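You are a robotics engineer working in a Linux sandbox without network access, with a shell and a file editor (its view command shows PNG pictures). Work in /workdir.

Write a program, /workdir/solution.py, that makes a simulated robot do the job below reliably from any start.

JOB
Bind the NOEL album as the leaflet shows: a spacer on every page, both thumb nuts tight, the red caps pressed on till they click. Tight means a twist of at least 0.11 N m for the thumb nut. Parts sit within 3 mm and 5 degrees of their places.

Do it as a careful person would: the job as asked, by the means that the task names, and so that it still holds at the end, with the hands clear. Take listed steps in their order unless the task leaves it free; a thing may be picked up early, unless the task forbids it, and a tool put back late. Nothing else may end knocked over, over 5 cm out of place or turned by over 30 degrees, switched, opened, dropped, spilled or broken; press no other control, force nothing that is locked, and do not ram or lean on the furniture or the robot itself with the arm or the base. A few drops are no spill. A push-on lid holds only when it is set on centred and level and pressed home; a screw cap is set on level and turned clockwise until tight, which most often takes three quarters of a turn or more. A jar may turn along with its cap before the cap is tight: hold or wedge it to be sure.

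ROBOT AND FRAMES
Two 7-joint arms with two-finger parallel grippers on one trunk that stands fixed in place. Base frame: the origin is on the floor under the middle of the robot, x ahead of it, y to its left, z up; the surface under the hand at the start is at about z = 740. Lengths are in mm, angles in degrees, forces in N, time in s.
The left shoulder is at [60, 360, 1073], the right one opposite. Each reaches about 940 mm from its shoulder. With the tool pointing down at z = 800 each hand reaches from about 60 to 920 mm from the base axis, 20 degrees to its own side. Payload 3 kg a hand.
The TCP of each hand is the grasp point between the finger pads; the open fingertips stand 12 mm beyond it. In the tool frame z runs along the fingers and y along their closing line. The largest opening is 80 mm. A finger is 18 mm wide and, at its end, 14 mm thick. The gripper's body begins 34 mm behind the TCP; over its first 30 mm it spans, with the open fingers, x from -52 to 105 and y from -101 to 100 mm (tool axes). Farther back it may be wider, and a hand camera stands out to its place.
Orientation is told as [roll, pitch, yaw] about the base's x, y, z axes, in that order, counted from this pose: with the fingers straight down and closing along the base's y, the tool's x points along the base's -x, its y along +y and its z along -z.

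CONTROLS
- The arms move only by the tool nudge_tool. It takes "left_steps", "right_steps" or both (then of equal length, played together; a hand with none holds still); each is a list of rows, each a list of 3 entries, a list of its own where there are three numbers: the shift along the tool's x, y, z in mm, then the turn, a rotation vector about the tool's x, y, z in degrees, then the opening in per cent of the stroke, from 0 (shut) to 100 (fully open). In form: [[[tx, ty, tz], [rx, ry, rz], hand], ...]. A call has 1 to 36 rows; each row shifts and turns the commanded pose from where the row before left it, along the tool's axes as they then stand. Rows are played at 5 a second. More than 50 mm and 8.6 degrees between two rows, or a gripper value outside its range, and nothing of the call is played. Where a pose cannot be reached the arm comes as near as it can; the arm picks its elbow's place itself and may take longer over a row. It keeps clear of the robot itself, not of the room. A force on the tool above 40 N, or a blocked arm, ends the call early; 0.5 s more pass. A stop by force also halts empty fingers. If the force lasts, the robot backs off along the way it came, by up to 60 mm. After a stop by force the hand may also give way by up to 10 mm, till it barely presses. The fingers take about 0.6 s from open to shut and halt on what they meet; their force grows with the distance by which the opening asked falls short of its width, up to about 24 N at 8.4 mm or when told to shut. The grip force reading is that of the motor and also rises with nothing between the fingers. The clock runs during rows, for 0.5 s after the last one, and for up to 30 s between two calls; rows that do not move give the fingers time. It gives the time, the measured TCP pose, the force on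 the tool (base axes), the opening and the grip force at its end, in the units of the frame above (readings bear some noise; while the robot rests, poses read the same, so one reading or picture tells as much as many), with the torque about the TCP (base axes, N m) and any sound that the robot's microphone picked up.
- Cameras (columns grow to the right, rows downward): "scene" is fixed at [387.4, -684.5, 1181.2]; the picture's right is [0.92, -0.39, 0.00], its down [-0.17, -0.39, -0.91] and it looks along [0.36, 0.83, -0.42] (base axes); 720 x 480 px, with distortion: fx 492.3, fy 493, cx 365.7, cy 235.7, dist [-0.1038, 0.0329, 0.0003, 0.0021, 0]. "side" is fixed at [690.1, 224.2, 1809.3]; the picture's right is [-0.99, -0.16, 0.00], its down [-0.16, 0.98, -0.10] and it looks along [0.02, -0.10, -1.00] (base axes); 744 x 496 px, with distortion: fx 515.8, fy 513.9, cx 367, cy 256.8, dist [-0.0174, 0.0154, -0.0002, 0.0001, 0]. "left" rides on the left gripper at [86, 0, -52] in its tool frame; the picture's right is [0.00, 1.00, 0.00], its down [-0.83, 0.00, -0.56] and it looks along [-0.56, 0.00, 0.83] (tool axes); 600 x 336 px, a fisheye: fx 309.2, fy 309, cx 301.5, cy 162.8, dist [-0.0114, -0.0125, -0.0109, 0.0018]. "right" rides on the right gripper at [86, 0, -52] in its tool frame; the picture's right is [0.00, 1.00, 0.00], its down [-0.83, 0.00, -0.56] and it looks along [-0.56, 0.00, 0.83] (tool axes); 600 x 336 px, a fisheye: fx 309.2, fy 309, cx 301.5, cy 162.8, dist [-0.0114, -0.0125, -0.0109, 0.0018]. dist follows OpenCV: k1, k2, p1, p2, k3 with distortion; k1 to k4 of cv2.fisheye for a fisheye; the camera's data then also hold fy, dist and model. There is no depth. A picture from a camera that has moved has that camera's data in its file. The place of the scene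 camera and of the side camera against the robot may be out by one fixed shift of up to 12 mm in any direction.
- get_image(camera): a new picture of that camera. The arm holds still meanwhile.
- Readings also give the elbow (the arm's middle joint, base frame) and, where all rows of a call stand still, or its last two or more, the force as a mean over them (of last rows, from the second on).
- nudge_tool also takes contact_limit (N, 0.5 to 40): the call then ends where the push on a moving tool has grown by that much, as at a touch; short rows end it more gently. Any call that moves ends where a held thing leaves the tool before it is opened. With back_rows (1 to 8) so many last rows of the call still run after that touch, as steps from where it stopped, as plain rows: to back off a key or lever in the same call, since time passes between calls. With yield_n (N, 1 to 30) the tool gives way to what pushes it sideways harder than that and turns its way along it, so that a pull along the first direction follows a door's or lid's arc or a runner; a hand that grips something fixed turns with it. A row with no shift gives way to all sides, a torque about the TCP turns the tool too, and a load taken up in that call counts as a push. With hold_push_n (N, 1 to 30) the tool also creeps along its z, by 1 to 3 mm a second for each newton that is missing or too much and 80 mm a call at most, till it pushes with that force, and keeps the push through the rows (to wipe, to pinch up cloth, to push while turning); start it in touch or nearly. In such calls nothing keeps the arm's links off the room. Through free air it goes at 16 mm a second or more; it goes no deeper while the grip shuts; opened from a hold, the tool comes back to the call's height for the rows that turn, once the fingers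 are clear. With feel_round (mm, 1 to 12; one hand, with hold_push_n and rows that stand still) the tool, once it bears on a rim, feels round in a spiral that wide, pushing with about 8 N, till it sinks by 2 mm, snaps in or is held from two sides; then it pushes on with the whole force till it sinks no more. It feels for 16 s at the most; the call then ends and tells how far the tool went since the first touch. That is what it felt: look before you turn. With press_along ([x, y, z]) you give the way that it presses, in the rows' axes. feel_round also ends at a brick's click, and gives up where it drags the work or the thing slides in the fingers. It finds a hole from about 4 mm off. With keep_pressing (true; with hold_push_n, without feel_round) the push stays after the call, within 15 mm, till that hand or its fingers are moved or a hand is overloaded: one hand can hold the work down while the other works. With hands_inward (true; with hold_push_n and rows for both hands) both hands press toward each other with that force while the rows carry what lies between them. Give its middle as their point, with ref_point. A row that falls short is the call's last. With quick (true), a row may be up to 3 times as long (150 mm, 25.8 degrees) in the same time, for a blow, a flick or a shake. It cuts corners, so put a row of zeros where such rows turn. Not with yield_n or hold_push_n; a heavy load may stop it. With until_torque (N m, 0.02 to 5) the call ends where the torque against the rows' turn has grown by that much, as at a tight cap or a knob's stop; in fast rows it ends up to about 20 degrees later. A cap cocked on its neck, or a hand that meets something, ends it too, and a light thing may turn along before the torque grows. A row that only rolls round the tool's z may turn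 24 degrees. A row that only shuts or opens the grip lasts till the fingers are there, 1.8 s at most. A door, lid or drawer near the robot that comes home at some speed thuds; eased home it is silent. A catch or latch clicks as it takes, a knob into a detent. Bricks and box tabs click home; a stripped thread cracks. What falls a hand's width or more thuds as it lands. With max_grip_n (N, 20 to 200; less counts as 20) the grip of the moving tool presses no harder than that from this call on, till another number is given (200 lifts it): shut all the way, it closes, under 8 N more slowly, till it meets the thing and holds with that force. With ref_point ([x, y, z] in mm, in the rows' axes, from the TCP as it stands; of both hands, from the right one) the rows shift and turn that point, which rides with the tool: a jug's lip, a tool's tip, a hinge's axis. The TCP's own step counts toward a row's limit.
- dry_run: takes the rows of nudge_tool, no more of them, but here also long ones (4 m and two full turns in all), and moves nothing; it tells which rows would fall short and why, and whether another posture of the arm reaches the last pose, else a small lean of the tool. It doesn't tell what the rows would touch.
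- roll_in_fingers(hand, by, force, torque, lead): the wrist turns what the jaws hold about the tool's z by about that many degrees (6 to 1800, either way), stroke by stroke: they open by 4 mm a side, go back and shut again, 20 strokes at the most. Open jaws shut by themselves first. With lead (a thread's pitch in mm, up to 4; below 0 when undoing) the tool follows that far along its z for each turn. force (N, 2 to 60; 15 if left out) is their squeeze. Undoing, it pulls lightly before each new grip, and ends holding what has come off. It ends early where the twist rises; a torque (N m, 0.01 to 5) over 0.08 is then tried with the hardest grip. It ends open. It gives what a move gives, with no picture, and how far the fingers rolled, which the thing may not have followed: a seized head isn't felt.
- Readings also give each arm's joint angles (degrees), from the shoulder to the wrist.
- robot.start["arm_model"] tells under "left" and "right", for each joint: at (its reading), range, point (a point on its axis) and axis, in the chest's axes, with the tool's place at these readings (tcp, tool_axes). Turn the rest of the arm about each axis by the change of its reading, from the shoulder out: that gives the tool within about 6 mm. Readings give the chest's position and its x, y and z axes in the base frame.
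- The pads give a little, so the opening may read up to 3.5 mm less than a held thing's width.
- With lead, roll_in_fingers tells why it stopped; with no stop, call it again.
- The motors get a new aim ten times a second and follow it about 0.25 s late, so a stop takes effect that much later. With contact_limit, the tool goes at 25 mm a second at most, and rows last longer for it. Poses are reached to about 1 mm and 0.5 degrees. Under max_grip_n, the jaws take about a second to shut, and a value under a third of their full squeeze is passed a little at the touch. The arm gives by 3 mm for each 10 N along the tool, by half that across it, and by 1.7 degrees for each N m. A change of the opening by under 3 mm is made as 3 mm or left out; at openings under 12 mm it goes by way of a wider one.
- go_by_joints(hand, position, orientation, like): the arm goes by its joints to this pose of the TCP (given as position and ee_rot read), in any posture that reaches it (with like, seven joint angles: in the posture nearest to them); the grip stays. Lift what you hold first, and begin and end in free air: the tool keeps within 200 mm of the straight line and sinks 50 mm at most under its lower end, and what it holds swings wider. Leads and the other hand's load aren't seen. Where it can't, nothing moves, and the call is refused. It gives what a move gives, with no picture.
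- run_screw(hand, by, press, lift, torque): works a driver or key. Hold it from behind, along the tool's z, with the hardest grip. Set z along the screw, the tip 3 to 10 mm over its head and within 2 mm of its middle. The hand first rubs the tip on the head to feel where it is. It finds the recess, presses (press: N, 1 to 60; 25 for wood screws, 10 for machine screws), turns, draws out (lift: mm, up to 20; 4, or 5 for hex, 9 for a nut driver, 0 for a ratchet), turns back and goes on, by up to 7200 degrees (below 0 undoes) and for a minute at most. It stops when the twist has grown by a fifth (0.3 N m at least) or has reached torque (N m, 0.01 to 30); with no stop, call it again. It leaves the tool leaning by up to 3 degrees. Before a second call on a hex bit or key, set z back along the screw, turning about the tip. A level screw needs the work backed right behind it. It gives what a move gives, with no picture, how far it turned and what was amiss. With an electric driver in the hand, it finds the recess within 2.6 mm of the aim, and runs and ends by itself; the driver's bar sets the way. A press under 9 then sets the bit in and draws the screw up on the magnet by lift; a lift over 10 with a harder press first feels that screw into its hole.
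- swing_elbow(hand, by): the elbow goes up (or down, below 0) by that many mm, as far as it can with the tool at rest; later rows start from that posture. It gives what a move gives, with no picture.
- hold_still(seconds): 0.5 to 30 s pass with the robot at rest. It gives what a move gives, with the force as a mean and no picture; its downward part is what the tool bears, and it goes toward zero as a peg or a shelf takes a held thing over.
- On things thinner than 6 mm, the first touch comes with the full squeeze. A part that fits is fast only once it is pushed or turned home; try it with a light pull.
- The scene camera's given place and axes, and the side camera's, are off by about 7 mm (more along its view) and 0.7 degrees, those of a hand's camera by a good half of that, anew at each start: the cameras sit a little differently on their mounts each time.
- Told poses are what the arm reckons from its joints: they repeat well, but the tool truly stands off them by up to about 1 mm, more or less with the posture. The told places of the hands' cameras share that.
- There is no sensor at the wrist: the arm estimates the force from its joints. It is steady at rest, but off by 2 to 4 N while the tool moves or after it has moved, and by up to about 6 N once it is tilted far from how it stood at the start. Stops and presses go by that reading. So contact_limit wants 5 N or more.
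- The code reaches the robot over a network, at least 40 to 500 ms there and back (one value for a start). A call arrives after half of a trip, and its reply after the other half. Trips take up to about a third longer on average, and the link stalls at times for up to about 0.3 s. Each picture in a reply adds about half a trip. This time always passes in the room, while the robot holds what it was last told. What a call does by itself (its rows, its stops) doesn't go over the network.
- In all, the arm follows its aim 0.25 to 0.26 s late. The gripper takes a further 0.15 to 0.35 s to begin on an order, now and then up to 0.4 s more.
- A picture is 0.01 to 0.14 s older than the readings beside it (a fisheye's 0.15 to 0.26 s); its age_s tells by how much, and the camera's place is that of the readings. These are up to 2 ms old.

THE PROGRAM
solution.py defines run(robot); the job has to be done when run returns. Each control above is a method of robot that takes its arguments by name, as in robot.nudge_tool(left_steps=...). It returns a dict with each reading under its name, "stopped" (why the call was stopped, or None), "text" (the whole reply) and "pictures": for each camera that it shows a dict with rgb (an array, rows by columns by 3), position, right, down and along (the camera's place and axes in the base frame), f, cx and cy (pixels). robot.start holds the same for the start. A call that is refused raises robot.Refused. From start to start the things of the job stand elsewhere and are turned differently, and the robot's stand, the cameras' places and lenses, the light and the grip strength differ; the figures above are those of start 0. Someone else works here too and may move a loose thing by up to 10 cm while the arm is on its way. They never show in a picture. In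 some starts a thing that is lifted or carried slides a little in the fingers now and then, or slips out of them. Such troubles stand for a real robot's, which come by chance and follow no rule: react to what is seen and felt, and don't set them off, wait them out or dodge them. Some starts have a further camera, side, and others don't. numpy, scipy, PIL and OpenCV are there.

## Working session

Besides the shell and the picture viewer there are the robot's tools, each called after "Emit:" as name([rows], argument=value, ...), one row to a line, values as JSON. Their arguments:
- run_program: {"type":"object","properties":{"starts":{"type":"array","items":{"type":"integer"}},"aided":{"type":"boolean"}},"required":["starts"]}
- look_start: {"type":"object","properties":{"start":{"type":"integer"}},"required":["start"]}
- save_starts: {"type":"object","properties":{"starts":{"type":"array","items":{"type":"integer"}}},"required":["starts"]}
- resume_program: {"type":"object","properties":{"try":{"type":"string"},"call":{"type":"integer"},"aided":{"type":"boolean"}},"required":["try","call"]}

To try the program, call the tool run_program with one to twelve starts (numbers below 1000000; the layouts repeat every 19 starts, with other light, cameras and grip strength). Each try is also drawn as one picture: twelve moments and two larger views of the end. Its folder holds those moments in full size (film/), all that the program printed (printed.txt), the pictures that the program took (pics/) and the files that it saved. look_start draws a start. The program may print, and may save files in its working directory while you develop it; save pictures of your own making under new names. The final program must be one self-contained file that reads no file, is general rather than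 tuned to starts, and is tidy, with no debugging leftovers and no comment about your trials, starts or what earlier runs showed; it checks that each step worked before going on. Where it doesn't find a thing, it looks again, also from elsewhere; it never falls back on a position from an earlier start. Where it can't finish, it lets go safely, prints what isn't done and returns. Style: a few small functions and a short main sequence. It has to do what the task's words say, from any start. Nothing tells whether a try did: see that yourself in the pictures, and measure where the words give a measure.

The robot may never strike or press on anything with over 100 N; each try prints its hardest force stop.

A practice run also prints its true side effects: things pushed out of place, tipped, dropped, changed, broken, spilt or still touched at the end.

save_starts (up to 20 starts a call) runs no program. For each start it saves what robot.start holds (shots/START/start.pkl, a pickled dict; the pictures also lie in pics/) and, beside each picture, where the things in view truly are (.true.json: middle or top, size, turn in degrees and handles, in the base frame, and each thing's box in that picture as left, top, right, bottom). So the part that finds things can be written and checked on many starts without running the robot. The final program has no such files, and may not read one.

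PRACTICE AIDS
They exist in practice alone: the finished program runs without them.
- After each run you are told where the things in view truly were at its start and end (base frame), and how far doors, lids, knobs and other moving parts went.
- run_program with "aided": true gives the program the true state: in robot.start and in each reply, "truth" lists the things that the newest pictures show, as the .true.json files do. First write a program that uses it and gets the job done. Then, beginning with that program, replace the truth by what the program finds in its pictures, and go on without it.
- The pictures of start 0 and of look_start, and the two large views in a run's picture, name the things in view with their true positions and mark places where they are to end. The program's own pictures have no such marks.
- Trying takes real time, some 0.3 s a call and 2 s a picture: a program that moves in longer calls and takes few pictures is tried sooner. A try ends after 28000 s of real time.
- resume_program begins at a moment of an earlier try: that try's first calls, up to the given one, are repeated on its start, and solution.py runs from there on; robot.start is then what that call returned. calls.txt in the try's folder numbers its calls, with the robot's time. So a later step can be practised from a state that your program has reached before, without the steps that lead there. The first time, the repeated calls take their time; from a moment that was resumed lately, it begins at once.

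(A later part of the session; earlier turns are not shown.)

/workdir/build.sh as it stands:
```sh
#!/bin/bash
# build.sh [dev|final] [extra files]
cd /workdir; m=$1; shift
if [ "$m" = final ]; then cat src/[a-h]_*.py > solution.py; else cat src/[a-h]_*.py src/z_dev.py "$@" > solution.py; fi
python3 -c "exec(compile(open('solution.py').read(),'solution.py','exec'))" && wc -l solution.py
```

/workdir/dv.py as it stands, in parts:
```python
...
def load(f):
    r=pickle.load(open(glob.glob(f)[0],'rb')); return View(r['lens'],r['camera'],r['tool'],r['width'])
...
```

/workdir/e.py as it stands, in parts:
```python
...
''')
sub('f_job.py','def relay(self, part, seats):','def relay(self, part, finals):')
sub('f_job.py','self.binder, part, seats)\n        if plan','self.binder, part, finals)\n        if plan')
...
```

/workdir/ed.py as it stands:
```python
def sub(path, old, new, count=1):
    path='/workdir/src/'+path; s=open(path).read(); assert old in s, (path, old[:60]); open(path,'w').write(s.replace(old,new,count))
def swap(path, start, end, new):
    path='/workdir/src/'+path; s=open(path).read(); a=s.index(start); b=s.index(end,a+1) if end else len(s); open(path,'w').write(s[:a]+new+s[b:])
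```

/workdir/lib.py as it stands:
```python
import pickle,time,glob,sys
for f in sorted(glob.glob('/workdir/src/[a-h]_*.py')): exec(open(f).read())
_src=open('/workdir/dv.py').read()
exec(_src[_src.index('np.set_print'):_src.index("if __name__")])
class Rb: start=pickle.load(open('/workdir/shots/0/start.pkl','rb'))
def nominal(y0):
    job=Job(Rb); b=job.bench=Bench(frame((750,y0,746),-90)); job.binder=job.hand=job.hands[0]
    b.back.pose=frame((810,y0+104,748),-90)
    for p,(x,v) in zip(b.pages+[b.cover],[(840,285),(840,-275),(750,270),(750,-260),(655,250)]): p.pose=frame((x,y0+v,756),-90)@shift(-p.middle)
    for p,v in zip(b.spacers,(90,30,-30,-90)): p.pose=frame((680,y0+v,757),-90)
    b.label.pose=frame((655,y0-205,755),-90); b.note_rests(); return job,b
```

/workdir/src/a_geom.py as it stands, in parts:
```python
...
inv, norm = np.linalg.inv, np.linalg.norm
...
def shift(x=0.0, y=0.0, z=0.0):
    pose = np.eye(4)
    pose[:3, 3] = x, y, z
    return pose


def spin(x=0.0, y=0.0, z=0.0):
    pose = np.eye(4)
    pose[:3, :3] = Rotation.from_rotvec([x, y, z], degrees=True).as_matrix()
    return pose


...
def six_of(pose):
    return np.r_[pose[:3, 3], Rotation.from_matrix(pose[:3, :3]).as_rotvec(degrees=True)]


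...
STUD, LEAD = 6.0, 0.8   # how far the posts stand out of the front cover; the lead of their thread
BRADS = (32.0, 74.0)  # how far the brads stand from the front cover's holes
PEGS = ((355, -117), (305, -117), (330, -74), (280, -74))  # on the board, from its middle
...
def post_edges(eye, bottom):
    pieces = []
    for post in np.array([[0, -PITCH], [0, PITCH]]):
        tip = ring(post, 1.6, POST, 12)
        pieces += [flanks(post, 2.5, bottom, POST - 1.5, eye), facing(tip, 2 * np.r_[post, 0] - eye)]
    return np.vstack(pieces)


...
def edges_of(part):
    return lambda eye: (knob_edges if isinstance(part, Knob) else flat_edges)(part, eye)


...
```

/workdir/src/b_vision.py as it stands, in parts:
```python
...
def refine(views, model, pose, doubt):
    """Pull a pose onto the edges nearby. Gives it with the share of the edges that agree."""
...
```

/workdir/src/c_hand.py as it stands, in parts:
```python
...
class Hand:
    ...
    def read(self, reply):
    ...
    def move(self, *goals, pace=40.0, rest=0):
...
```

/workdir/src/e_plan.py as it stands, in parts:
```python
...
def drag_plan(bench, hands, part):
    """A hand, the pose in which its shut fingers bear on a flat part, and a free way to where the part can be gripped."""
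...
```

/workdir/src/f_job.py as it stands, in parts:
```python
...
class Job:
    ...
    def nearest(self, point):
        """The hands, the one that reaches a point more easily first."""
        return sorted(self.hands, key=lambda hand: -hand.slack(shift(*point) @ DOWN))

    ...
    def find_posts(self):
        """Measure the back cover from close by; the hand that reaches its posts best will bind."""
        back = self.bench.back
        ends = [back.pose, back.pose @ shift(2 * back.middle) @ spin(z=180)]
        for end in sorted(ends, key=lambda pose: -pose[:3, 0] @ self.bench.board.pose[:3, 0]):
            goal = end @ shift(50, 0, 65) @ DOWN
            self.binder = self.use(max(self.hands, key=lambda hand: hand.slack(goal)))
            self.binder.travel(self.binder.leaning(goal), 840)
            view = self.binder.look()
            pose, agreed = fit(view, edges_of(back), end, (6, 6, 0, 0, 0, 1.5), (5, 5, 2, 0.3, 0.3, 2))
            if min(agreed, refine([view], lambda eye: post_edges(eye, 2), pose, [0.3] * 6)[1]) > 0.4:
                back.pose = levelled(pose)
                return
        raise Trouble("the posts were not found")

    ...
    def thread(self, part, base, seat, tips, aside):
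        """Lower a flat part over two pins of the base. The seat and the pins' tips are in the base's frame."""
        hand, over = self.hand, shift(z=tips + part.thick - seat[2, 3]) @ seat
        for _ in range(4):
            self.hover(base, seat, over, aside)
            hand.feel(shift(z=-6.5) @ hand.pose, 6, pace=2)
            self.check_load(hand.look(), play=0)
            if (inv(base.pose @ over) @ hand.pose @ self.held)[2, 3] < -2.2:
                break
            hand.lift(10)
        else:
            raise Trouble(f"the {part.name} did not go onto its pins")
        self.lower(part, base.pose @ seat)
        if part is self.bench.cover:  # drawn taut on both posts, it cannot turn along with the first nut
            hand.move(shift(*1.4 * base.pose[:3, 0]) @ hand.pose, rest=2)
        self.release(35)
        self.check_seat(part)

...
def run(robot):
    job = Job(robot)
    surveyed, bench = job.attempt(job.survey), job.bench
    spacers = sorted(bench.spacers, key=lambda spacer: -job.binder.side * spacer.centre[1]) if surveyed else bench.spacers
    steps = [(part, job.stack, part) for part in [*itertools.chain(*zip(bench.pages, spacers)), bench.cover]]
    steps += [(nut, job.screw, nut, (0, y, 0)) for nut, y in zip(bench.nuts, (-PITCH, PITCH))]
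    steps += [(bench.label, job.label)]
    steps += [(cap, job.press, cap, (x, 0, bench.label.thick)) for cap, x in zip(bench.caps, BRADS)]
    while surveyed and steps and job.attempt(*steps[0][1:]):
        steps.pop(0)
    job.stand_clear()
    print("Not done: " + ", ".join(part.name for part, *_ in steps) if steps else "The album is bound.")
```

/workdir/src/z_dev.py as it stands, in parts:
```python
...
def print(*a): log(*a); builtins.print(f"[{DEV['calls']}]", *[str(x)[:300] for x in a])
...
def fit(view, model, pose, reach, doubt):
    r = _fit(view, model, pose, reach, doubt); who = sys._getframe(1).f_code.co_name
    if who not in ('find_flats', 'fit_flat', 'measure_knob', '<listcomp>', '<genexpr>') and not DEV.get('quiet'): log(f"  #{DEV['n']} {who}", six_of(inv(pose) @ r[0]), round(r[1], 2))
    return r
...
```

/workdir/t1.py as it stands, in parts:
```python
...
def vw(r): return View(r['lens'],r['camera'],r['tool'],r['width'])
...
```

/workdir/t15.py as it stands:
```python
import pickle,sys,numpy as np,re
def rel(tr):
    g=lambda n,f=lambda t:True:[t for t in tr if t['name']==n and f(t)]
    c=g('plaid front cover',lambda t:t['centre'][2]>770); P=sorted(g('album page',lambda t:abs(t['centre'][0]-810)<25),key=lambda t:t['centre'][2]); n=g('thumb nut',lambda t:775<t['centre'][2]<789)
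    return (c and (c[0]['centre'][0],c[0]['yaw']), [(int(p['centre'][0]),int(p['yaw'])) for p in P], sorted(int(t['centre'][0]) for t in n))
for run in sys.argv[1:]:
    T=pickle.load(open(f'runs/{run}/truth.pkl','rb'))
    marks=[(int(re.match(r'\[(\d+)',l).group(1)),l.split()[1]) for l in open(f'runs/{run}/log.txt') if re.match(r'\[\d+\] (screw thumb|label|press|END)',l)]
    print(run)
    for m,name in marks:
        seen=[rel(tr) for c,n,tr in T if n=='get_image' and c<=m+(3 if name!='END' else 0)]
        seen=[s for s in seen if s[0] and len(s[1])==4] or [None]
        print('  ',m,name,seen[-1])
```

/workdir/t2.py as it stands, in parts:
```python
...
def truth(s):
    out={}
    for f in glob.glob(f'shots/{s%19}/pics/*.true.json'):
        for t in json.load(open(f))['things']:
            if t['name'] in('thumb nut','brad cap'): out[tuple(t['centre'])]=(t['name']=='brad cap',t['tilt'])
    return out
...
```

```bash
cd /workdir && cat t1.py | head -30 && cat > t17.py <<'EOF'
exec(open('/workdir/t1.py').read())
import time
def load_state(path):
    table,_=pickle.load(open(path,'rb'))
    objs={i:object.__new__(globals()[c]) for i,(c,_) in table.items()}
    def dec(o):
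        if isinstance(o,tuple) and len(o)==2 and isinstance(o[0],str) and o[0]=='@': return objs[o[1]]
        if isinstance(o,list): return [dec(x) for x in o]
        return o
    for i,(c,d) in table.items(): vars(objs[i]).update({k:dec(v) for k,v in d.items()})
    return objs[0]
if __name__=='__main__':
    job=load_state('runs/020_start22/state_243.pkl'); b=job.bench
    sp=[s for s in b.spacers if s.fallen][0]; print(sp.pose.round(2))
    t=time.time(); r=drag_plan(b,job.nearest(sp.centre),sp); print(time.time()-t, r and (r[0].name,r[1].round(2),r[2]))
EOF
python3 t17.py
```

```text
exec(open('lib.py').read())
def rec(run,n): return pickle.load(open(glob.glob(f'runs/{run}/{n:03d}_*.pkl')[0],'rb'))
def vw(r): return View(r['lens'],r['camera'],r['tool'],r['width'])
nut,_,cap,_=Bench(np.eye(4)).knobs; back,pages,spacers,cover,label=make_kit()
def thaw_file(path):
    table,_=pickle.load(open(glob.glob(path)[0],'rb')); objs={i:object.__new__(globals()[c]) for i,(c,_) in table.items()}
    def dec(o):
        if isinstance(o,tuple) and len(o)==2 and isinstance(o[0],str) and o[0]=='@': return objs[o[1]]
        return [dec(x) for x in o] if isinstance(o,list) else o
    for i,(c,d) in table.items(): vars(objs[i]).update({k:dec(v) for k,v in d.items()})
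    return objs[0]
def last(run): return thaw_file(sorted(glob.glob(f'runs/{run}/state_*.pkl'),key=lambda f:int(f.split('_')[-1][:-4]))[-1])
[[  0.01   1.     0.   752.01]
 [ -1.     0.01   0.   164.51]
 [  0.     0.     1.   754.62]
 [  0.     0.     0.     1.  ]]
0.3107144832611084 ('left', array([[ -1.  ,   0.  ,   0.  , 752.01],
       [  0.  ,   1.  ,   0.  , 164.51],
       [ -0.  ,   0.  ,  -1.  , 766.62],
       [  0.  ,   0.  ,   0.  ,   1.  ]]), array([-38.97,  22.5 ,   0.  ]))
```

```bash
cd /workdir && python3 - <<'EOF'
import pickle
T=pickle.load(open('runs/020_start22/truth.pkl','rb'))
seen=set()
for c,n,tr in T:
    if c>175:
        for t in tr:
            if 'spacer' in t['name'] or 'back' in t['name']:
                k=(t['name'],tuple(t['centre']),t.get('yaw'),str(t.get('tilt','')))
                if k not in seen: seen.add(k); print(c,k)
EOF
ls runs/020_start22/*.pkl | sed -n '38,52p'; cat dv.py | head -20
```

```text
176 ('spacer strip', (810.0, 238.0, 753.0), -90.0, '0')
176 ('spacer strip', (810.0, 237.0, 760.0), -90.0, '0')
176 ('spacer strip', (750.0, 165.0, 748.0), -89.0, '0')
176 ('spacer strip', (680.0, 45.0, 755.0), -90.0, '0')
176 ('album back cover', (810.0, 134.0, 765.0), -90.0, '0')
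runs/020_start22/050_inspect.pkl
runs/020_start22/051_pick.pkl
runs/020_start22/052_hover.pkl
runs/020_start22/053_thread.pkl
runs/020_start22/054_check_seat.pkl
runs/020_start22/055_inspect.pkl
runs/020_start22/056_pick.pkl
runs/020_start22/057_overview.pkl
runs/020_start22/058_overview.pkl
runs/020_start22/059_overview.pkl
runs/020_start22/060_inspect.pkl
runs/020_start22/061_pick.pkl
runs/020_start22/062_put.pkl
runs/020_start22/063_inspect.pkl
runs/020_start22/064_pick.pkl
import pickle,time,sys,glob
exec(open('/workdir/src/a_geom.py').read()); exec(open('/workdir/src/b_vision.py').read())
np.set_printoptions(precision=2,suppress=True,linewidth=170)
def load(f):
    r=pickle.load(open(glob.glob(f)[0],'rb')); return View(r['lens'],r['camera'],r['tool'],r['width'])
def bright(v): return (np.clip(v.rgb/np.percentile(v.rgb,98),0,1)**0.7*255).astype(np.uint8)
def draw(v,pairs=(),s=2):
    im=cv2.resize(bright(v),None,fx=s,fy=s,interpolation=cv2.INTER_CUBIC)
    for model,pose in pairs:
        for u in v.project(carry(pose,model(v.eye(pose))[:,:3])): cv2.circle(im,tuple(((u+0.5)*s-0.5).round().astype(int)),1,(255,0,255),-1)
    return im
def desc(T): return np.r_[T[:3,3],lean_and_yaw(T)[0][:2],lean_and_yaw(T)[1]]
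def sheet(ims,cols,out='/workdir/v/a.png',names=None):
    ims=[np.ascontiguousarray(i) for i in ims]
    for i,n in zip(ims,names or []): cv2.putText(i,n,(5,14),0,0.5,(255,255,0),1)
    h=max(i.shape[0] for i in ims); w=max(i.shape[1] for i in ims)
    ims=[cv2.copyMakeBorder(i,0,h-i.shape[0],0,w-i.shape[1],0) for i in ims]
    while len(ims)%cols: ims.append(ims[0]*0)
    cv2.imwrite(out,np.vstack([np.hstack(ims[i:i+cols]) for i in range(0,len(ims),cols)])[...,::-1])
if __name__=='__main__':
```

Emit:
run_program(starts=[27,29,31,28,20,22], aided=true)

```text
start 27: the program ran to its end; ended at 1351 s after 655 calls; force stops 0; side effects: none; picture: runs/021_start27/film.png
truly, at the start (base frame, mm): album page middle [840.0, 320.0, 756.0], turned -90.0 degrees; spacer strip middle [680.0, 125.0, 755.0], turned -90.0 degrees; album page middle [840.0, -240.0, 756.0], turned -90.0 degrees; spacer strip middle [680.0, 65.0, 755.0], turned -90.0 degrees; album page middle [750.0, 305.0, 756.0], turned -90.0 degrees; spacer strip middle [680.0, 5.0, 755.0], turned -90.0 degrees; album page middle [750.0, -225.0, 756.0], turned -90.0 degrees; spacer strip middle [680.0, -55.0, 755.0], turned -90.0 degrees; plaid front cover middle [655.0, 285.0, 758.0], turned -90.0 degrees; label plate middle [655.0, -170.0, 754.0], turned -90.0 degrees; thumb nut middle [773.0, -411.0, 746.0], turned 135.0 degrees; brad cap middle [667.0, -299.0, 750.0], turned -1.0 degrees; thumb nut middle [657.0, -355.0, 752.0], turned -87.0 degrees; brad cap middle [723.0, -99.0, 750.0], turned 109.0 degrees; project board middle [750.0, 35.0, 746.0], turned -90.0 degrees
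truly, at the end (base frame, mm): album page middle [809.0, 36.0, 752.0], turned -90.0 degrees; spacer strip middle [809.0, 138.0, 753.0], turned -90.0 degrees; album page middle [809.0, 52.0, 759.0], turned -90.0 degrees; spacer strip middle [808.0, 138.0, 760.0], turned -90.0 degrees; album page middle [809.0, 68.0, 765.0], turned -90.0 degrees; spacer strip middle [809.0, 138.0, 766.0], turned -90.0 degrees; album page middle [809.0, 84.0, 771.0], turned -90.0 degrees; spacer strip middle [809.0, 138.0, 773.0], turned -90.0 degrees; plaid front cover middle [806.0, 101.0, 780.0], turned -93.0 degrees; label plate middle [806.0, 86.0, 779.0], turned -93.0 degrees; thumb nut middle [830.0, 139.0, 784.0], turned -10.0 degrees; brad cap middle [805.0, 65.0, 785.0], turned -63.0 degrees; thumb nut middle [788.0, 139.0, 784.0], turned 157.0 degrees; brad cap middle [807.0, 107.0, 785.0], turned 46.0 degrees; tea towel middle [922.0, -545.0, 761.0], its own corners [[1003.0, -654.0, 748.0], [925.0, -631.0, 748.0], [803.0, -463.0, 741.0], [987.0, -578.0, 773.0]], 20% lying open
[655] The album is bound.

start 29: the program ran to its end; ended at 1148 s after 606 calls; force stops 0; side effects: none; picture: runs/021_start29/film.png
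truly, at the start (base frame, mm): album page middle [840.0, 420.0, 756.0], turned -90.0 degrees; spacer strip middle [680.0, 225.0, 755.0], turned -90.0 degrees; album page middle [840.0, -140.0, 756.0], turned -90.0 degrees; spacer strip middle [680.0, 165.0, 755.0], turned -90.0 degrees; album page middle [750.0, 405.0, 756.0], turned -90.0 degrees; spacer strip middle [680.0, 105.0, 755.0], turned -90.0 degrees; album page middle [750.0, -125.0, 756.0], turned -90.0 degrees; spacer strip middle [680.0, 45.0, 755.0], turned -90.0 degrees; plaid front cover middle [655.0, 385.0, 758.0], turned -90.0 degrees; label plate middle [655.0, -70.0, 754.0], turned -90.0 degrees; thumb nut middle [574.0, -241.0, 746.0], turned -126.0 degrees; brad cap middle [731.0, 70.0, 750.0], turned 154.0 degrees; thumb nut middle [776.0, -313.0, 746.0], turned 72.0 degrees; brad cap middle [610.0, -189.0, 750.0], turned -41.0 degrees; project board middle [750.0, 135.0, 746.0], turned -90.0 degrees; album back cover middle [810.0, 135.0, 765.0], turned -90.0 degrees
truly, at the end (base frame, mm): album page middle [806.0, 140.0, 752.0], turned -90.0 degrees; spacer strip middle [806.0, 242.0, 753.0], turned -90.0 degrees; album page middle [807.0, 156.0, 759.0], turned -90.0 degrees; spacer strip middle [806.0, 242.0, 760.0], turned -90.0 degrees; album page middle [805.0, 172.0, 765.0], turned -91.0 degrees; spacer strip middle [806.0, 243.0, 766.0], turned -91.0 degrees; album page middle [805.0, 189.0, 771.0], turned -91.0 degrees; spacer strip middle [806.0, 243.0, 773.0], turned -91.0 degrees; plaid front cover middle [805.0, 204.0, 780.0], turned -91.0 degrees; label plate middle [805.0, 190.0, 779.0], turned -91.0 degrees; thumb nut middle [827.0, 242.0, 784.0], turned -14.0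 degrees; brad cap middle [805.0, 210.0, 785.0], turned 100.0 degrees; thumb nut middle [785.0, 242.0, 784.0], turned -164.0 degrees; brad cap middle [804.0, 168.0, 785.0], turned -102.0 degrees; project board middle [747.0, 137.0, 746.0], turned -90.0 degrees; tea towel middle [922.0, -445.0, 761.0], its own corners [[1003.0, -554.0, 748.0], [925.0, -531.0, 748.0], [803.0, -363.0, 741.0], [987.0, -478.0, 773.0]], 20% lying open
[606] The album is bound.

start 31: the program ran to its end; ended at 1421 s after 711 calls; force stops 0; side effects: none; picture: runs/021_start31/film.png
truly, at the start (base frame, mm): album page middle [840.0, 320.0, 756.0], turned -90.0 degrees; spacer strip middle [680.0, 125.0, 755.0], turned -90.0 degrees; album page middle [840.0, -240.0, 756.0], turned -90.0 degrees; spacer strip middle [680.0, 65.0, 755.0], turned -90.0 degrees; album page middle [750.0, 305.0, 756.0], turned -90.0 degrees; spacer strip middle [680.0, 5.0, 755.0], turned -90.0 degrees; album page middle [750.0, -225.0, 756.0], turned -90.0 degrees; spacer strip middle [680.0, -55.0, 755.0], turned -90.0 degrees; plaid front cover middle [655.0, 285.0, 758.0], turned -90.0 degrees; label plate middle [655.0, -170.0, 754.0], turned -90.0 degrees; thumb nut middle [643.0, -308.0, 752.0], turned -13.0 degrees; brad cap middle [817.0, -112.0, 750.0], turned 63.0 degrees; thumb nut middle [733.0, -56.0, 752.0], turned -172.0 degrees; brad cap middle [574.0, -392.0, 744.0], turned 54.0 degrees; project board middle [750.0, 35.0, 746.0], turned -90.0 degrees; album back cover middle [810.0, 35.0, 765.0], turned -90.0 degrees
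truly, at the end (base frame, mm): album page middle [810.0, 38.0, 752.0], turned -90.0 degrees; spacer strip middle [810.0, 140.0, 753.0], turned -90.0 degrees; album page middle [810.0, 54.0, 759.0], turned -90.0 degrees; spacer strip middle [810.0, 140.0, 760.0], turned -92.0 degrees; album page middle [808.0, 70.0, 765.0], turned -92.0 degrees; spacer strip middle [810.0, 140.0, 766.0], turned -92.0 degrees; album page middle [808.0, 86.0, 771.0], turned -92.0 degrees; spacer strip middle [810.0, 140.0, 773.0], turned -91.0 degrees; plaid front cover middle [810.0, 102.0, 780.0], turned -91.0 degrees; label plate middle [811.0, 87.0, 779.0], turned -91.0 degrees; thumb nut middle [831.0, 140.0, 784.0], turned 51.0 degrees; brad cap middle [810.0, 66.0, 785.0], turned -6.0 degrees; thumb nut middle [789.0, 140.0, 784.0], turned -77.0 degrees; brad cap middle [810.0, 108.0, 785.0], turned -7.0 degrees; tea towel middle [922.0, -545.0, 761.0], its own corners [[1003.0, -654.0, 748.0], [925.0, -631.0, 748.0], [803.0, -463.0, 741.0], [987.0, -578.0, 773.0]], 20% lying open
[72] Mishap: stopped in row 4 (left hand): the held thing left the tool; the commanded pose is now the measured one
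[655] Mishap: the cap slid in the fingers
[711] The album is bound.

start 28: the program ran to its end; ended at 1304 s after 640 calls; force stops 0; side effects: none; picture: runs/021_start28/film.png
truly, at the start (base frame, mm): album page middle [840.0, 320.0, 756.0], turned -90.0 degrees; spacer strip middle [680.0, 125.0, 755.0], turned -90.0 degrees; album page middle [840.0, -240.0, 756.0], turned -90.0 degrees; spacer strip middle [680.0, 65.0, 755.0], turned -90.0 degrees; album page middle [750.0, 305.0, 756.0], turned -90.0 degrees; spacer strip middle [680.0, 5.0, 755.0], turned -90.0 degrees; album page middle [750.0, -225.0, 756.0], turned -90.0 degrees; spacer strip middle [680.0, -55.0, 755.0], turned -90.0 degrees; plaid front cover middle [655.0, 285.0, 758.0], turned -90.0 degrees; label plate middle [655.0, -170.0, 754.0], turned -90.0 degrees; thumb nut middle [742.0, -59.0, 752.0], turned -151.0 degrees; brad cap middle [728.0, -105.0, 750.0], turned -135.0 degrees; thumb nut middle [615.0, -291.0, 752.0], turned 131.0 degrees; brad cap middle [650.0, -357.0, 750.0], turned 134.0 degrees; project board middle [750.0, 35.0, 746.0], turned -90.0 degrees; album back cover middle [810.0, 35.0, 765.0], turned -90.0 degrees
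truly, at the end (base frame, mm): album page middle [809.0, 31.0, 752.0], turned -90.0 degrees; spacer strip middle [808.0, 133.0, 753.0], turned -90.0 degrees; album page middle [808.0, 47.0, 759.0], turned -90.0 degrees; spacer strip middle [808.0, 132.0, 760.0], turned -90.0 degrees; album page middle [808.0, 63.0, 765.0], turned -90.0 degrees; spacer strip middle [808.0, 133.0, 766.0], turned -90.0 degrees; album page middle [808.0, 79.0, 771.0], turned -89.0 degrees; spacer strip middle [808.0, 133.0, 773.0], turned -90.0 degrees; plaid front cover middle [807.0, 94.0, 780.0], turned -91.0 degrees; label plate middle [807.0, 78.0, 779.0], turned -90.0 degrees; thumb nut middle [787.0, 133.0, 784.0], turned 0.0 degrees; brad cap middle [807.0, 100.0, 785.0], turned 154.0 degrees; thumb nut middle [829.0, 133.0, 784.0], turned -26.0 degrees; brad cap middle [807.0, 58.0, 785.0], turned 94.0 degrees; tea towel middle [922.0, -545.0, 761.0], its own corners [[1003.0, -654.0, 748.0], [925.0, -631.0, 748.0], [803.0, -463.0, 741.0], [987.0, -578.0, 773.0]], 20% lying open
[37] Mishap: the posts were not found
[640] The album is bound.

start 20: the program ran to its end; ended at 1402 s after 621 calls; force stops 0; side effects: none; picture: runs/021_start20/film.png
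truly, at the start (base frame, mm): album page middle [840.0, 320.0, 756.0], turned -90.0 degrees; spacer strip middle [680.0, 125.0, 755.0], turned -90.0 degrees; album page middle [840.0, -240.0, 756.0], turned -90.0 degrees; spacer strip middle [680.0, 65.0, 755.0], turned -90.0 degrees; album page middle [750.0, 305.0, 756.0], turned -90.0 degrees; spacer strip middle [680.0, 5.0, 755.0], turned -90.0 degrees; album page middle [750.0, -225.0, 756.0], turned -90.0 degrees; spacer strip middle [680.0, -55.0, 755.0], turned -90.0 degrees; plaid front cover middle [655.0, 285.0, 758.0], turned -90.0 degrees; label plate middle [655.0, -170.0, 754.0], turned -90.0 degrees; thumb nut middle [687.0, -347.0, 752.0], turned 52.0 degrees; brad cap middle [593.0, -280.0, 744.0], turned 67.0 degrees; thumb nut middle [714.0, -90.0, 752.0], turned -164.0 degrees; brad cap middle [652.0, -369.0, 750.0], turned -147.0 degrees; project board middle [750.0, 35.0, 746.0], turned -90.0 degrees; album back cover middle [810.0, 35.0, 765.0], turned -90.0 degrees
truly, at the end (base frame, mm): album page middle [809.0, 39.0, 752.0], turned -90.0 degrees; spacer strip middle [810.0, 141.0, 753.0], turned -90.0 degrees; album page middle [808.0, 55.0, 759.0], turned -90.0 degrees; spacer strip middle [809.0, 141.0, 760.0], turned -90.0 degrees; album page middle [809.0, 71.0, 765.0], turned -90.0 degrees; spacer strip middle [809.0, 141.0, 766.0], turned -91.0 degrees; album page middle [808.0, 87.0, 771.0], turned -91.0 degrees; spacer strip middle [809.0, 141.0, 773.0], turned -91.0 degrees; plaid front cover middle [809.0, 103.0, 780.0], turned -91.0 degrees; label plate middle [809.0, 88.0, 779.0], turned -91.0 degrees; thumb nut middle [788.0, 141.0, 784.0], turned 168.0 degrees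; brad cap middle [809.0, 109.0, 785.0], turned 7.0 degrees; thumb nut middle [830.0, 141.0, 784.0], turned -100.0 degrees; brad cap middle [808.0, 67.0, 785.0], turned 138.0 degrees; tea towel middle [922.0, -545.0, 761.0], its own corners [[1002.0, -654.0, 748.0], [925.0, -631.0, 748.0], [803.0, -464.0, 741.0], [987.0, -578.0, 773.0]], 20% lying open
[621] The album is bound.

start 22: the program ran to its end; ended at 1239 s after 646 calls; force stops 0; side effects: none; picture: runs/021_start22/film.png
truly, at the start (base frame, mm): album page middle [840.0, 420.0, 756.0], turned -90.0 degrees; spacer strip middle [680.0, 225.0, 755.0], turned -90.0 degrees; album page middle [840.0, -140.0, 756.0], turned -90.0 degrees; spacer strip middle [680.0, 165.0, 755.0], turned -90.0 degrees; album page middle [750.0, 405.0, 756.0], turned -90.0 degrees; spacer strip middle [680.0, 105.0, 755.0], turned -90.0 degrees; album page middle [750.0, -125.0, 756.0], turned -90.0 degrees; spacer strip middle [680.0, 45.0, 755.0], turned -90.0 degrees; plaid front cover middle [655.0, 385.0, 758.0], turned -90.0 degrees; label plate middle [655.0, -70.0, 754.0], turned -90.0 degrees; thumb nut middle [779.0, -4.0, 752.0], turned -167.0 degrees; brad cap middle [702.0, -226.0, 750.0], turned 0.0 degrees; thumb nut middle [636.0, -299.0, 746.0], turned 19.0 degrees; brad cap middle [583.0, -303.0, 744.0], turned -29.0 degrees; project board middle [750.0, 135.0, 746.0], turned -90.0 degrees; album back cover middle [810.0, 135.0, 765.0], turned -90.0 degrees
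truly, at the end (base frame, mm): album page middle [809.0, 136.0, 752.0], turned -90.0 degrees; spacer strip middle [809.0, 238.0, 753.0], turned -89.0 degrees; album page middle [809.0, 153.0, 759.0], turned -89.0 degrees; spacer strip middle [808.0, 239.0, 760.0], turned -89.0 degrees; album page middle [809.0, 168.0, 765.0], turned -89.0 degrees; spacer strip middle [808.0, 239.0, 766.0], turned -90.0 degrees; album page middle [809.0, 185.0, 771.0], turned -90.0 degrees; spacer strip middle [808.0, 239.0, 773.0], turned -89.0 degrees; plaid front cover middle [808.0, 200.0, 780.0], turned -91.0 degrees; label plate middle [807.0, 185.0, 779.0], turned -91.0 degrees; thumb nut middle [787.0, 238.0, 784.0], turned 39.0 degrees; brad cap middle [808.0, 164.0, 785.0], turned -51.0 degrees; thumb nut middle [829.0, 239.0, 784.0], turned -109.0 degrees; brad cap middle [808.0, 206.0, 785.0], turned -91.0 degrees; project board middle [749.0, 134.0, 746.0], turned -90.0 degrees; tea towel middle [922.0, -445.0, 761.0], its own corners [[1002.0, -554.0, 748.0], [925.0, -531.0, 748.0], [803.0, -364.0, 741.0], [987.0, -478.0, 773.0]], 20% lying open
[253] Mishap: the thumb nut slid in the fingers
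[599] Mishap: stopped in row 3 (right hand): the held thing left the tool; the commanded pose is now the measured one
[646] The album is bound.
```

```bash
cd /workdir && python3 t15.py 021_start27 021_start31 021_start29 2>&1 | cut -c1-170; grep -n -E "front cover|gauge|screw|set_on|trace" runs/021_start27/log.txt | sed -n '1,60p' | cut -c1-130
```

```text
021_start27
   243 screw ((811.0, -90.0), [(810, -90), (810, -90), (812, -90), (811, -90)], [])
   393 screw ((811.0, -93.0), [(813, -90), (812, -90), (813, -90), (813, -90)], [791])
   554 label ((808.0, -92.0), [(810, -89), (810, -89), (810, -90), (810, -90)], [788, 830])
   573 press ((808.0, -92.0), [(810, -89), (810, -89), (810, -90), (810, -90)], [788, 830])
   613 press ((807.0, -92.0), [(810, -90), (809, -90), (809, -90), (809, -90)], [788, 830])
   655 END ((806.0, -93.0), [(809, -90), (809, -90), (809, -90), (809, -90)], [788, 830])
021_start31
   278 screw ((810.0, -90.0), [(809, -90), (810, -90), (811, -90), (811, -90)], [])
   413 screw ((811.0, -90.0), [(811, -90), (811, -90), (808, -92), (809, -91)], [790])
   569 label ((810.0, -91.0), [(811, -90), (811, -90), (808, -92), (809, -92)], [790, 832])
   588 press ((810.0, -91.0), [(811, -90), (811, -90), (808, -92), (809, -92)], [790, 832])
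   629 press ((810.0, -91.0), [(811, -90), (810, -90), (808, -92), (808, -92)], [789, 831])
   663 press ((810.0, -91.0), [(811, -90), (810, -90), (808, -92), (808, -92)], [789, 831])
   711 END ((810.0, -91.0), [(810, -90), (810, -90), (808, -92), (808, -92)], [789, 831])
021_start29
   264 screw ((811.0, -90.0), [(810, -90), (811, -90), (810, -91), (811, -90)], [])
   393 screw ((810.0, -90.0), [(810, -90), (811, -90), (810, -90), (810, -90)], [788])
   520 label ((807.0, -90.0), [(808, -89), (808, -89), (807, -90), (807, -90)], [785, 827])
   536 press ((807.0, -90.0), [(808, -89), (808, -89), (807, -90), (807, -90)], [785, 827])
   583 press ((805.0, -91.0), [(807, -90), (807, -90), (806, -91), (806, -91)], [785, 827])
   606 END ((805.0, -91.0), [(806, -90), (807, -90), (805, -91), (805, -91)], [785, 827])
94:[224] stack front cover left t=415.7 real=593
96:[226] pick front cover left 
98:[232] thread front cover back cover left 
102:[243]   #72 trace [ 1.05 -0.02 -1.75  0.3 ] 0.97
103:[243] screw thumb nut left t=446.1 real=638
113:[267]   #78 trace [ 0.01 -0.37  0.   -0.3 ] 0.76
116:[270]   set_on [0.01 0.14 4.71]
117:[272]   screw 270 stall None F [0.3 1.  0.5]
118:[277]   #81 trace [-1.61 -0.95  0.   -0.  ] 0.72
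121:[277]   gauge 4.18 off [ 1.01 -0.09]
122:[284]   screw 270 stall None F [ 1.3 -0.2  0.5]
123:[289]   #83 trace [-0.01  0.57  0.   -0.3 ] 0.73
126:[289]   gauge 3.59 off [ 1.   -0.04]
127:[296]   screw 270 stall None F [1.  4.2 2.3]
128:[301]   #85 trace [ 0.18  0.48  0.   -0.3 ] 0.72
131:[301]   gauge 3.02 off [ 1.03 -0.13]
132:[307]   screw 270 stall None F [0.8 1.9 1.4]
133:[312]   #87 trace [-0.32 -0.38  0.    0.  ] 0.71
136:[312]   gauge 2.28 off [ 0.7  -0.12]
137:[316]   screw 270 stall None F [ 1.  -0.2  0.1]
138:[321]   #89 trace [-0.46  0.19  0.    0.  ] 0.7
141:[321]   gauge 1.93 off [ 1.07 -0.04]
142:[328]   screw 270 stall None F [ 1.4 -0.9  0.1]
143:[333]   #91 trace [0.33 0.16 0.   0.  ] 0.69
146:[333]   gauge 1.33 off [ 1.09 -0.04]
147:[340]   screw 270 stall None F [ 0.8  0.  -0.3]
148:[345]   #93 trace [0.41 0.09 0.   0.  ] 0.7
151:[345]   gauge 0.5 off [0.87 0.1 ]
152:[352]   screw 270 stall None F [ 0.8 -0.6 -0.9]
153:[357]   #95 trace [ 0.44  0.34  0.   -2.3 ] 0.69
156:[357]   gauge 0.24 off [ 0.98 -0.25]
157:[364]   screw 270 stall None F [ 1.4 -0.6  1.2]
158:[369]   #97 trace [-1.55 -1.01  0.    0.6 ] 0.7
161:[369]   gauge 0.45 off [1.26 0.01]
162:[376]   screw 270 stall None F [ 2.  -0.4  0.3]
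163:[381]   #99 trace [ 0.73  1.3   0.   -0.6 ] 0.71
166:[381]   gauge 0.28 off [ 1.1  -0.07]
168:[388]   screw 270 stall stopped in row 3 ( F [0.6 1.1 0.5]
171:[393] screw thumb nut left t=794.5 real=1472
181:[417]   #106 trace [-0.04  0.38  0.    0.7 ] 0.67
184:[420]   set_on [-0.28 -0.44  5.55]
185:[422]   screw 165.0 stall None F [-0.2  1.   2.7]
186:[426]   #109 trace [ 1.12 -0.04  0.   -0.3 ] 0.75
189:[426]   gauge 4.18 off [-1.17  0.4 ]
190:[433]   screw 165.0 stall None F [ 0.5 -0.6  0.7]
191:[437]   #111 trace [-1.9  -0.51  0.    0.7 ] 0.73
194:[437]   gauge 3.82 off [-1.07  0.47]
195:[441]   screw 165.0 stall None F [-1.8 -4.2  1. ]
196:[445]   #113 trace [ 0.32 -1.61  0.   -0.  ] 0.74
199:[445]   gauge 3.57 off [-0.94  0.3 ]
200:[449]   screw 270 stall None F [ 1.4 -1.4 -0.8]
201:[454]   #115 trace [ 1.78 -0.37  0.   -0.3 ] 0.74
204:[454]   gauge 2.83 off [-0.85  0.32]
205:[461]   screw 270 stall None F [ 1.5 -0.3 -0.9]
206:[466]   #117 trace [-0.5  -0.15  0.    0.3 ] 0.73
209:[466]   gauge 2.44 off [-0.41  0.37]
210:[473]   screw 270 stall None F [ 1.4  0.  -0.6]
211:[478]   #119 trace [ 0.44 -0.36  0.   -0.  ] 0.72
214:[478]   gauge 1.97 off [-0.51  0.42]
215:[485]   screw 270 stall None F [ 5.4 -0.5  2.5]
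```

```bash
cd /workdir && for s in 27 29 31 28 20 22; do echo "== $s"; awk '/thread front cover/{f=1} f' runs/021_start$s/log.txt | grep -E "trace|gauge|screw thumb|set_on" | awk '/screw thumb/{n++; k=0} {k++; if (n<=2 && k<=5) print}' | cut -c1-80 | grep -v "screw thumb"; done
```

```text
== 27
[243]   #72 trace [ 1.05 -0.02 -1.75  0.3 ] 0.97
[267]   #78 trace [ 0.01 -0.37  0.   -0.3 ] 0.76
[270]   set_on [0.01 0.14 4.71]
[277]   #81 trace [-1.61 -0.95  0.   -0.  ] 0.72
[277]   gauge 4.18 off [ 1.01 -0.09]
[417]   #106 trace [-0.04  0.38  0.    0.7 ] 0.67
[420]   set_on [-0.28 -0.44  5.55]
[426]   #109 trace [ 1.12 -0.04  0.   -0.3 ] 0.75
[426]   gauge 4.18 off [-1.17  0.4 ]
== 29
[264]   #78 trace [ 0.8   0.45 -1.5   0.  ] 0.96
[287]   #84 trace [ 0.46 -0.48  0.    0.  ] 0.69
[290]   set_on [-0.74 -0.16  4.8 ]
[297]   #87 trace [-0.06  0.32  0.    0.  ] 0.75
[297]   gauge 3.91 off [-0.79  0.06]
[402]   #109 trace [-0.47  0.17  0.    0.3 ] 0.68
[409]   set_on [-0.18  0.49  3.99]
[416]   #112 trace [-0.18 -0.    0.    0.  ] 0.74
[416]   gauge 4.04 off [-0.37 -0.39]
== 31
[278]   #81 trace [ 1.35 -0.5  -2.   -0.  ] 0.97
[287]   #84 trace [-0.26 -0.33  0.   -0.  ] 0.77
[294]   set_on [ 0.62 -0.35  5.85]
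[301]   #87 trace [-0.35 -0.52  0.   -1.  ] 0.75
[301]   gauge 4.77 off [ 1.08 -0.05]
[436]   #114 trace [-1.68 -0.49  0.    0.7 ] 0.7
[443]   set_on [ 0.17 -0.67  5.91]
[449]   #117 trace [-0.43 -1.78  0.    0.4 ] 0.76
[449]   gauge 4.5 off [-0.8  -0.42]
== 28
[273]   #91 trace [ 1.18 -0.01 -2.    0.  ] 0.97
[282]   #94 trace [-0.   -0.33  0.   -0.3 ] 0.75
[285]   set_on [-0.32 -0.1   4.87]
[292]   #97 trace [ 0.22 -0.39  0.   -0.  ] 0.75
[292]   gauge 4.1 off [-0.9 -0.4]
[426]   #126 trace [-1.39 -0.66  0.    0.6 ] 0.7
[433]   set_on [-0.14 -0.98  5.52]
[440]   #129 trace [ 1.62 -1.32  0.    0.  ] 0.76
[440]   gauge 4.1 off [-0.91  0.55]
== 20
[243]   #72 trace [ 0.88  0.7  -1.25 -0.3 ] 0.97
[266]   #78 trace [0.35 0.33 0.   0.  ] 0.74
[271]   set_on [-0.3  -0.62  4.69]
[278]   #81 trace [ 0.18 -0.47  0.    0.3 ] 0.74
[278]   gauge 3.86 off [-0.81 -0.05]
[387]   #103 trace [-0.15 -0.71  0.    1.  ] 0.66
[394]   set_on [ 0.36 -0.32  4.61]
[400]   #106 trace [ 0.69  0.54  0.   -0.3 ] 0.74
[400]   gauge 3.81 off [-1.02 -0.09]
== 22
[238]   #73 trace [ 1.09  0.67 -1.75 -0.3 ] 0.97
[247]   #76 trace [ 0.44 -0.45  0.   -0.  ] 0.74
[271]   #82 trace [-0.06 -0.45  0.   -0.  ] 0.74
[275]   set_on [-0.5   0.18  4.41]
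[282]   #85 trace [ 0.2  -0.42  0.    0.3 ] 0.78
[282]   gauge 3.38 off [-1.23  0.03]
```

```bash
cd /workdir && sed -n 1,14p runs/021_start28/log.txt | cut -c1-140; ls runs/021_start28/*find_posts*; grep -h "find_posts" runs/02[01]_start*/log.txt | cut -c1-100 | head -24
```

```text
[0] survey t=None real=0
[32]   #16 survey [ 0.35 -5.76 -0.74  0.02 -0.03 -0.04] 0.91
[34]   #17 find_posts [ 0.11  1.91  0.49 -0.2  -0.28 -0.05] 0.53
[37]   #18 find_posts [ 8.85 -1.09  0.48  0.03 -0.29  0.03] 0.57
[37] Mishap: the posts were not found
[37] recover right 
[41]   #19 follow_board [ 0.51  0.13 -0.39  0.01  0.03 -0.03] 0.93
[41]   follow_board [749.59  35.56 746.     0.     0.   -90.06]
[41] survey right t=86.7 real=88
[72]   #35 survey [ 0.52 -4.58 -0.65  0.01 -0.02  0.07] 0.94
[74]   #36 find_posts [-10.05   0.7    0.21  -0.04  -0.2   -0.05] 0.75
[77]   #37 knob thumb nut [741.75 -59.53 746.27   0.    -0.    -0.  ] was [741.13 -58.7  746.  ]
[79]   #38 knob thumb nut [ 614.58 -291.52  746.3     0.     -0.01   -0.  ] was [ 613.78 -291.07  746.  ]
[81]   #39 knob cap [ 728.21 -104.99  745.82    0.     -0.      0.  ] was [ 728.13 -104.7   746.  ]
runs/021_start28/017_find_posts.pkl
runs/021_start28/018_find_posts.pkl
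runs/021_start28/036_find_posts.pkl
[34]   #17 find_posts [ 1.32 -0.1  -0.96 -0.03 -0.08  0.01] 0.8
[34]   #17 find_posts [-0.53 -1.55 -0.65  0.03 -0.24 -0.13] 0.78
[34]   #17 find_posts [ 1.48  0.54 -0.56 -0.03 -0.17 -0.25] 0.8
[34]   #17 find_posts [ 1.28  0.38 -1.04 -0.06 -0.1  -0.09] 0.78
[34]   #17 find_posts [-3.13 -0.32 -0.2  -0.03 -0.21 -0.13] 0.79
[34]   #17 find_posts [ 1.27  1.5  -0.64  0.03 -0.03 -0.11] 0.74
[34]   #17 find_posts [-1.65  0.84 -0.06 -0.01 -0.16 -0.03] 0.74
[34]   #17 find_posts [ 0.49  0.19 -1.05 -0.06 -0.21  0.13] 0.77
[34]   #17 find_posts [ 1.08  0.7  -0.71 -0.   -0.09 -0.6 ] 0.79
[34]   #17 find_posts [ 1.55  0.25 -1.28  0.   -0.13 -0.01] 0.79
[34]   #17 find_posts [ 1.47 -0.23 -1.43 -0.07 -0.17 -0.06] 0.77
[34]   #17 find_posts [ 0.95 -1.51 -0.99 -0.05 -0.17 -0.25] 0.8
[34]   #17 find_posts [ 1.35  0.71 -0.55 -0.08 -0.12  0.01] 0.78
[34]   #17 find_posts [-8.83 -0.48 -0.8  -0.03 -0.31 -0.48] 0.77
[34]   #17 find_posts [ 0.71  0.05 -1.54 -0.06 -0.04 -0.12] 0.76
[34]   #17 find_posts [ 0.11  1.91  0.49 -0.2  -0.28 -0.05] 0.53
[37]   #18 find_posts [ 8.85 -1.09  0.48  0.03 -0.29  0.03] 0.57
[74]   #36 find_posts [-10.05   0.7    0.21  -0.04  -0.2   -0.05] 0.75
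[34]   #17 find_posts [ 0.7   0.1  -1.62 -0.08 -0.2  -0.03] 0.76
[34]   #17 find_posts [ 1.13  0.22 -0.92 -0.05 -0.08 -0.23] 0.78
```

```bash
cd /workdir && cat > /tmp/e4.py <<'EOF'
from ed import *
sub('f_job.py', '''fit(view, edges_of(back), end, (6, 6, 0, 0, 0, 1.5), (5, 5, 2, 0.3, 0.3, 2))''', '''fit(view, edges_of(back), end, (15, 6, 0, 0, 0, 1.5), (5, 5, 2, 0.3, 0.3, 2))''')
sub('a_geom.py', '''BRADS = (32.0, 74.0)''', '''PLAY = 1.0            # how far a hole can lie off its post
BRADS = (32.0, 74.0)''')
sub('f_job.py', '''        if part is self.bench.cover:  # drawn taut on both posts, it cannot turn along with the first nut
            hand.move(shift(*1.4 * base.pose[:3, 0]) @ hand.pose, rest=2)''', '''        if base is self.bench.back:  # drawn taut on both posts, it cannot turn along with the first nut
            hand.move(shift(*1.4 * PLAY * base.pose[:3, 0]) @ hand.pose, rest=2)''')
sub('f_job.py', '''(nut, job.screw, nut, (0, y, 0))''', '''(nut, job.screw, nut, (-PLAY, y, 0))''')
EOF
python3 /tmp/e4.py; cat lib.py; cat > t18.py <<'EOF'
exec(open('/workdir/t1.py').read())
for f in sorted(glob.glob('runs/02[01]_start*/*find_posts.pkl')):
    r=pickle.load(open(f,'rb')); v=vw(r); P=dict(r['poses'])['back cover']
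    for end in (P, P@shift(2*back.middle)@spin(z=180)):
        if norm((end@shift(50,0,65))[:3,3]-r['tool'][:3,3])<10:
            pose,a=fit(v,edges_of(back),end,(15,6,0,0,0,1.5),(5,5,2,.3,.3,2))
            print(f[5:20],six_of(inv(end)@pose)[:3],round(a,2),round(refine([v],lambda e:post_edges(e,2),pose,[.3]*6)[1],2))
EOF
python3 t18.py
```

```text
import pickle,time,glob,sys
for f in sorted(glob.glob('/workdir/src/[a-h]_*.py')): exec(open(f).read())
_src=open('/workdir/dv.py').read()
exec(_src[_src.index('np.set_print'):_src.index("if __name__")])
class Rb: start=pickle.load(open('/workdir/shots/0/start.pkl','rb'))
def nominal(y0):
    job=Job(Rb); b=job.bench=Bench(frame((750,y0,746),-90)); job.binder=job.hand=job.hands[0]
    b.back.pose=frame((810,y0+104,748),-90)
    for p,(x,v) in zip(b.pages+[b.cover],[(840,285),(840,-275),(750,270),(750,-260),(655,250)]): p.pose=frame((x,y0+v,756),-90)@shift(-p.middle)
    for p,v in zip(b.spacers,(90,30,-30,-90)): p.pose=frame((680,y0+v,757),-90)
    b.label.pose=frame((655,y0-205,755),-90); b.note_rests(); return job,b
020_start20/017 [ 1.33 -0.1  -0.98] 0.8 0.79
020_start22/017 [-0.54 -1.55 -0.66] 0.78 0.72
020_start23/017 [ 1.49  0.54 -0.55] 0.81 0.78
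020_start25/017 [ 1.28  0.39 -1.05] 0.78 0.74
020_start26/017 [-3.14 -0.32 -0.2 ] 0.79 0.73
020_start27/017 [ 1.28  1.51 -0.66] 0.74 0.65
020_start28/017 [-1.63  0.84 -0.02] 0.74 0.66
020_start29/017 [ 0.49  0.19 -1.05] 0.77 0.69
020_start31/017 [ 1.06  0.69 -0.73] 0.79 0.74
020_start33/017 [ 1.56  0.25 -1.29] 0.79 0.76
020_start34/017 [ 1.46 -0.23 -1.42] 0.77 0.71
020_start36/017 [ 0.95 -1.51 -0.99] 0.8 0.75
021_start20/017 [ 1.34  0.72 -0.6 ] 0.77 0.72
021_start22/017 [-8.83 -0.49 -0.79] 0.77 0.69
021_start27/017 [ 0.72  0.05 -1.55] 0.76 0.71
021_start28/017 [-10.23   1.71   0.71] 0.77 0.7
021_start28/018 [ 8.84 -1.09  0.46] 0.57 0.08
021_start28/036 [-10.06   0.69   0.21] 0.75 0.65
021_start29/017 [ 0.7   0.1  -1.62] 0.76 0.65
021_start31/017 [ 1.13  0.22 -0.92] 0.78 0.7
```

```bash
cd /workdir && echo "DROP.update(p=0.25, left=4)" > src/x6.py && ./build.sh dev src/x6.py && cp -r src src_bak_022
```

```text
1846 solution.py
```

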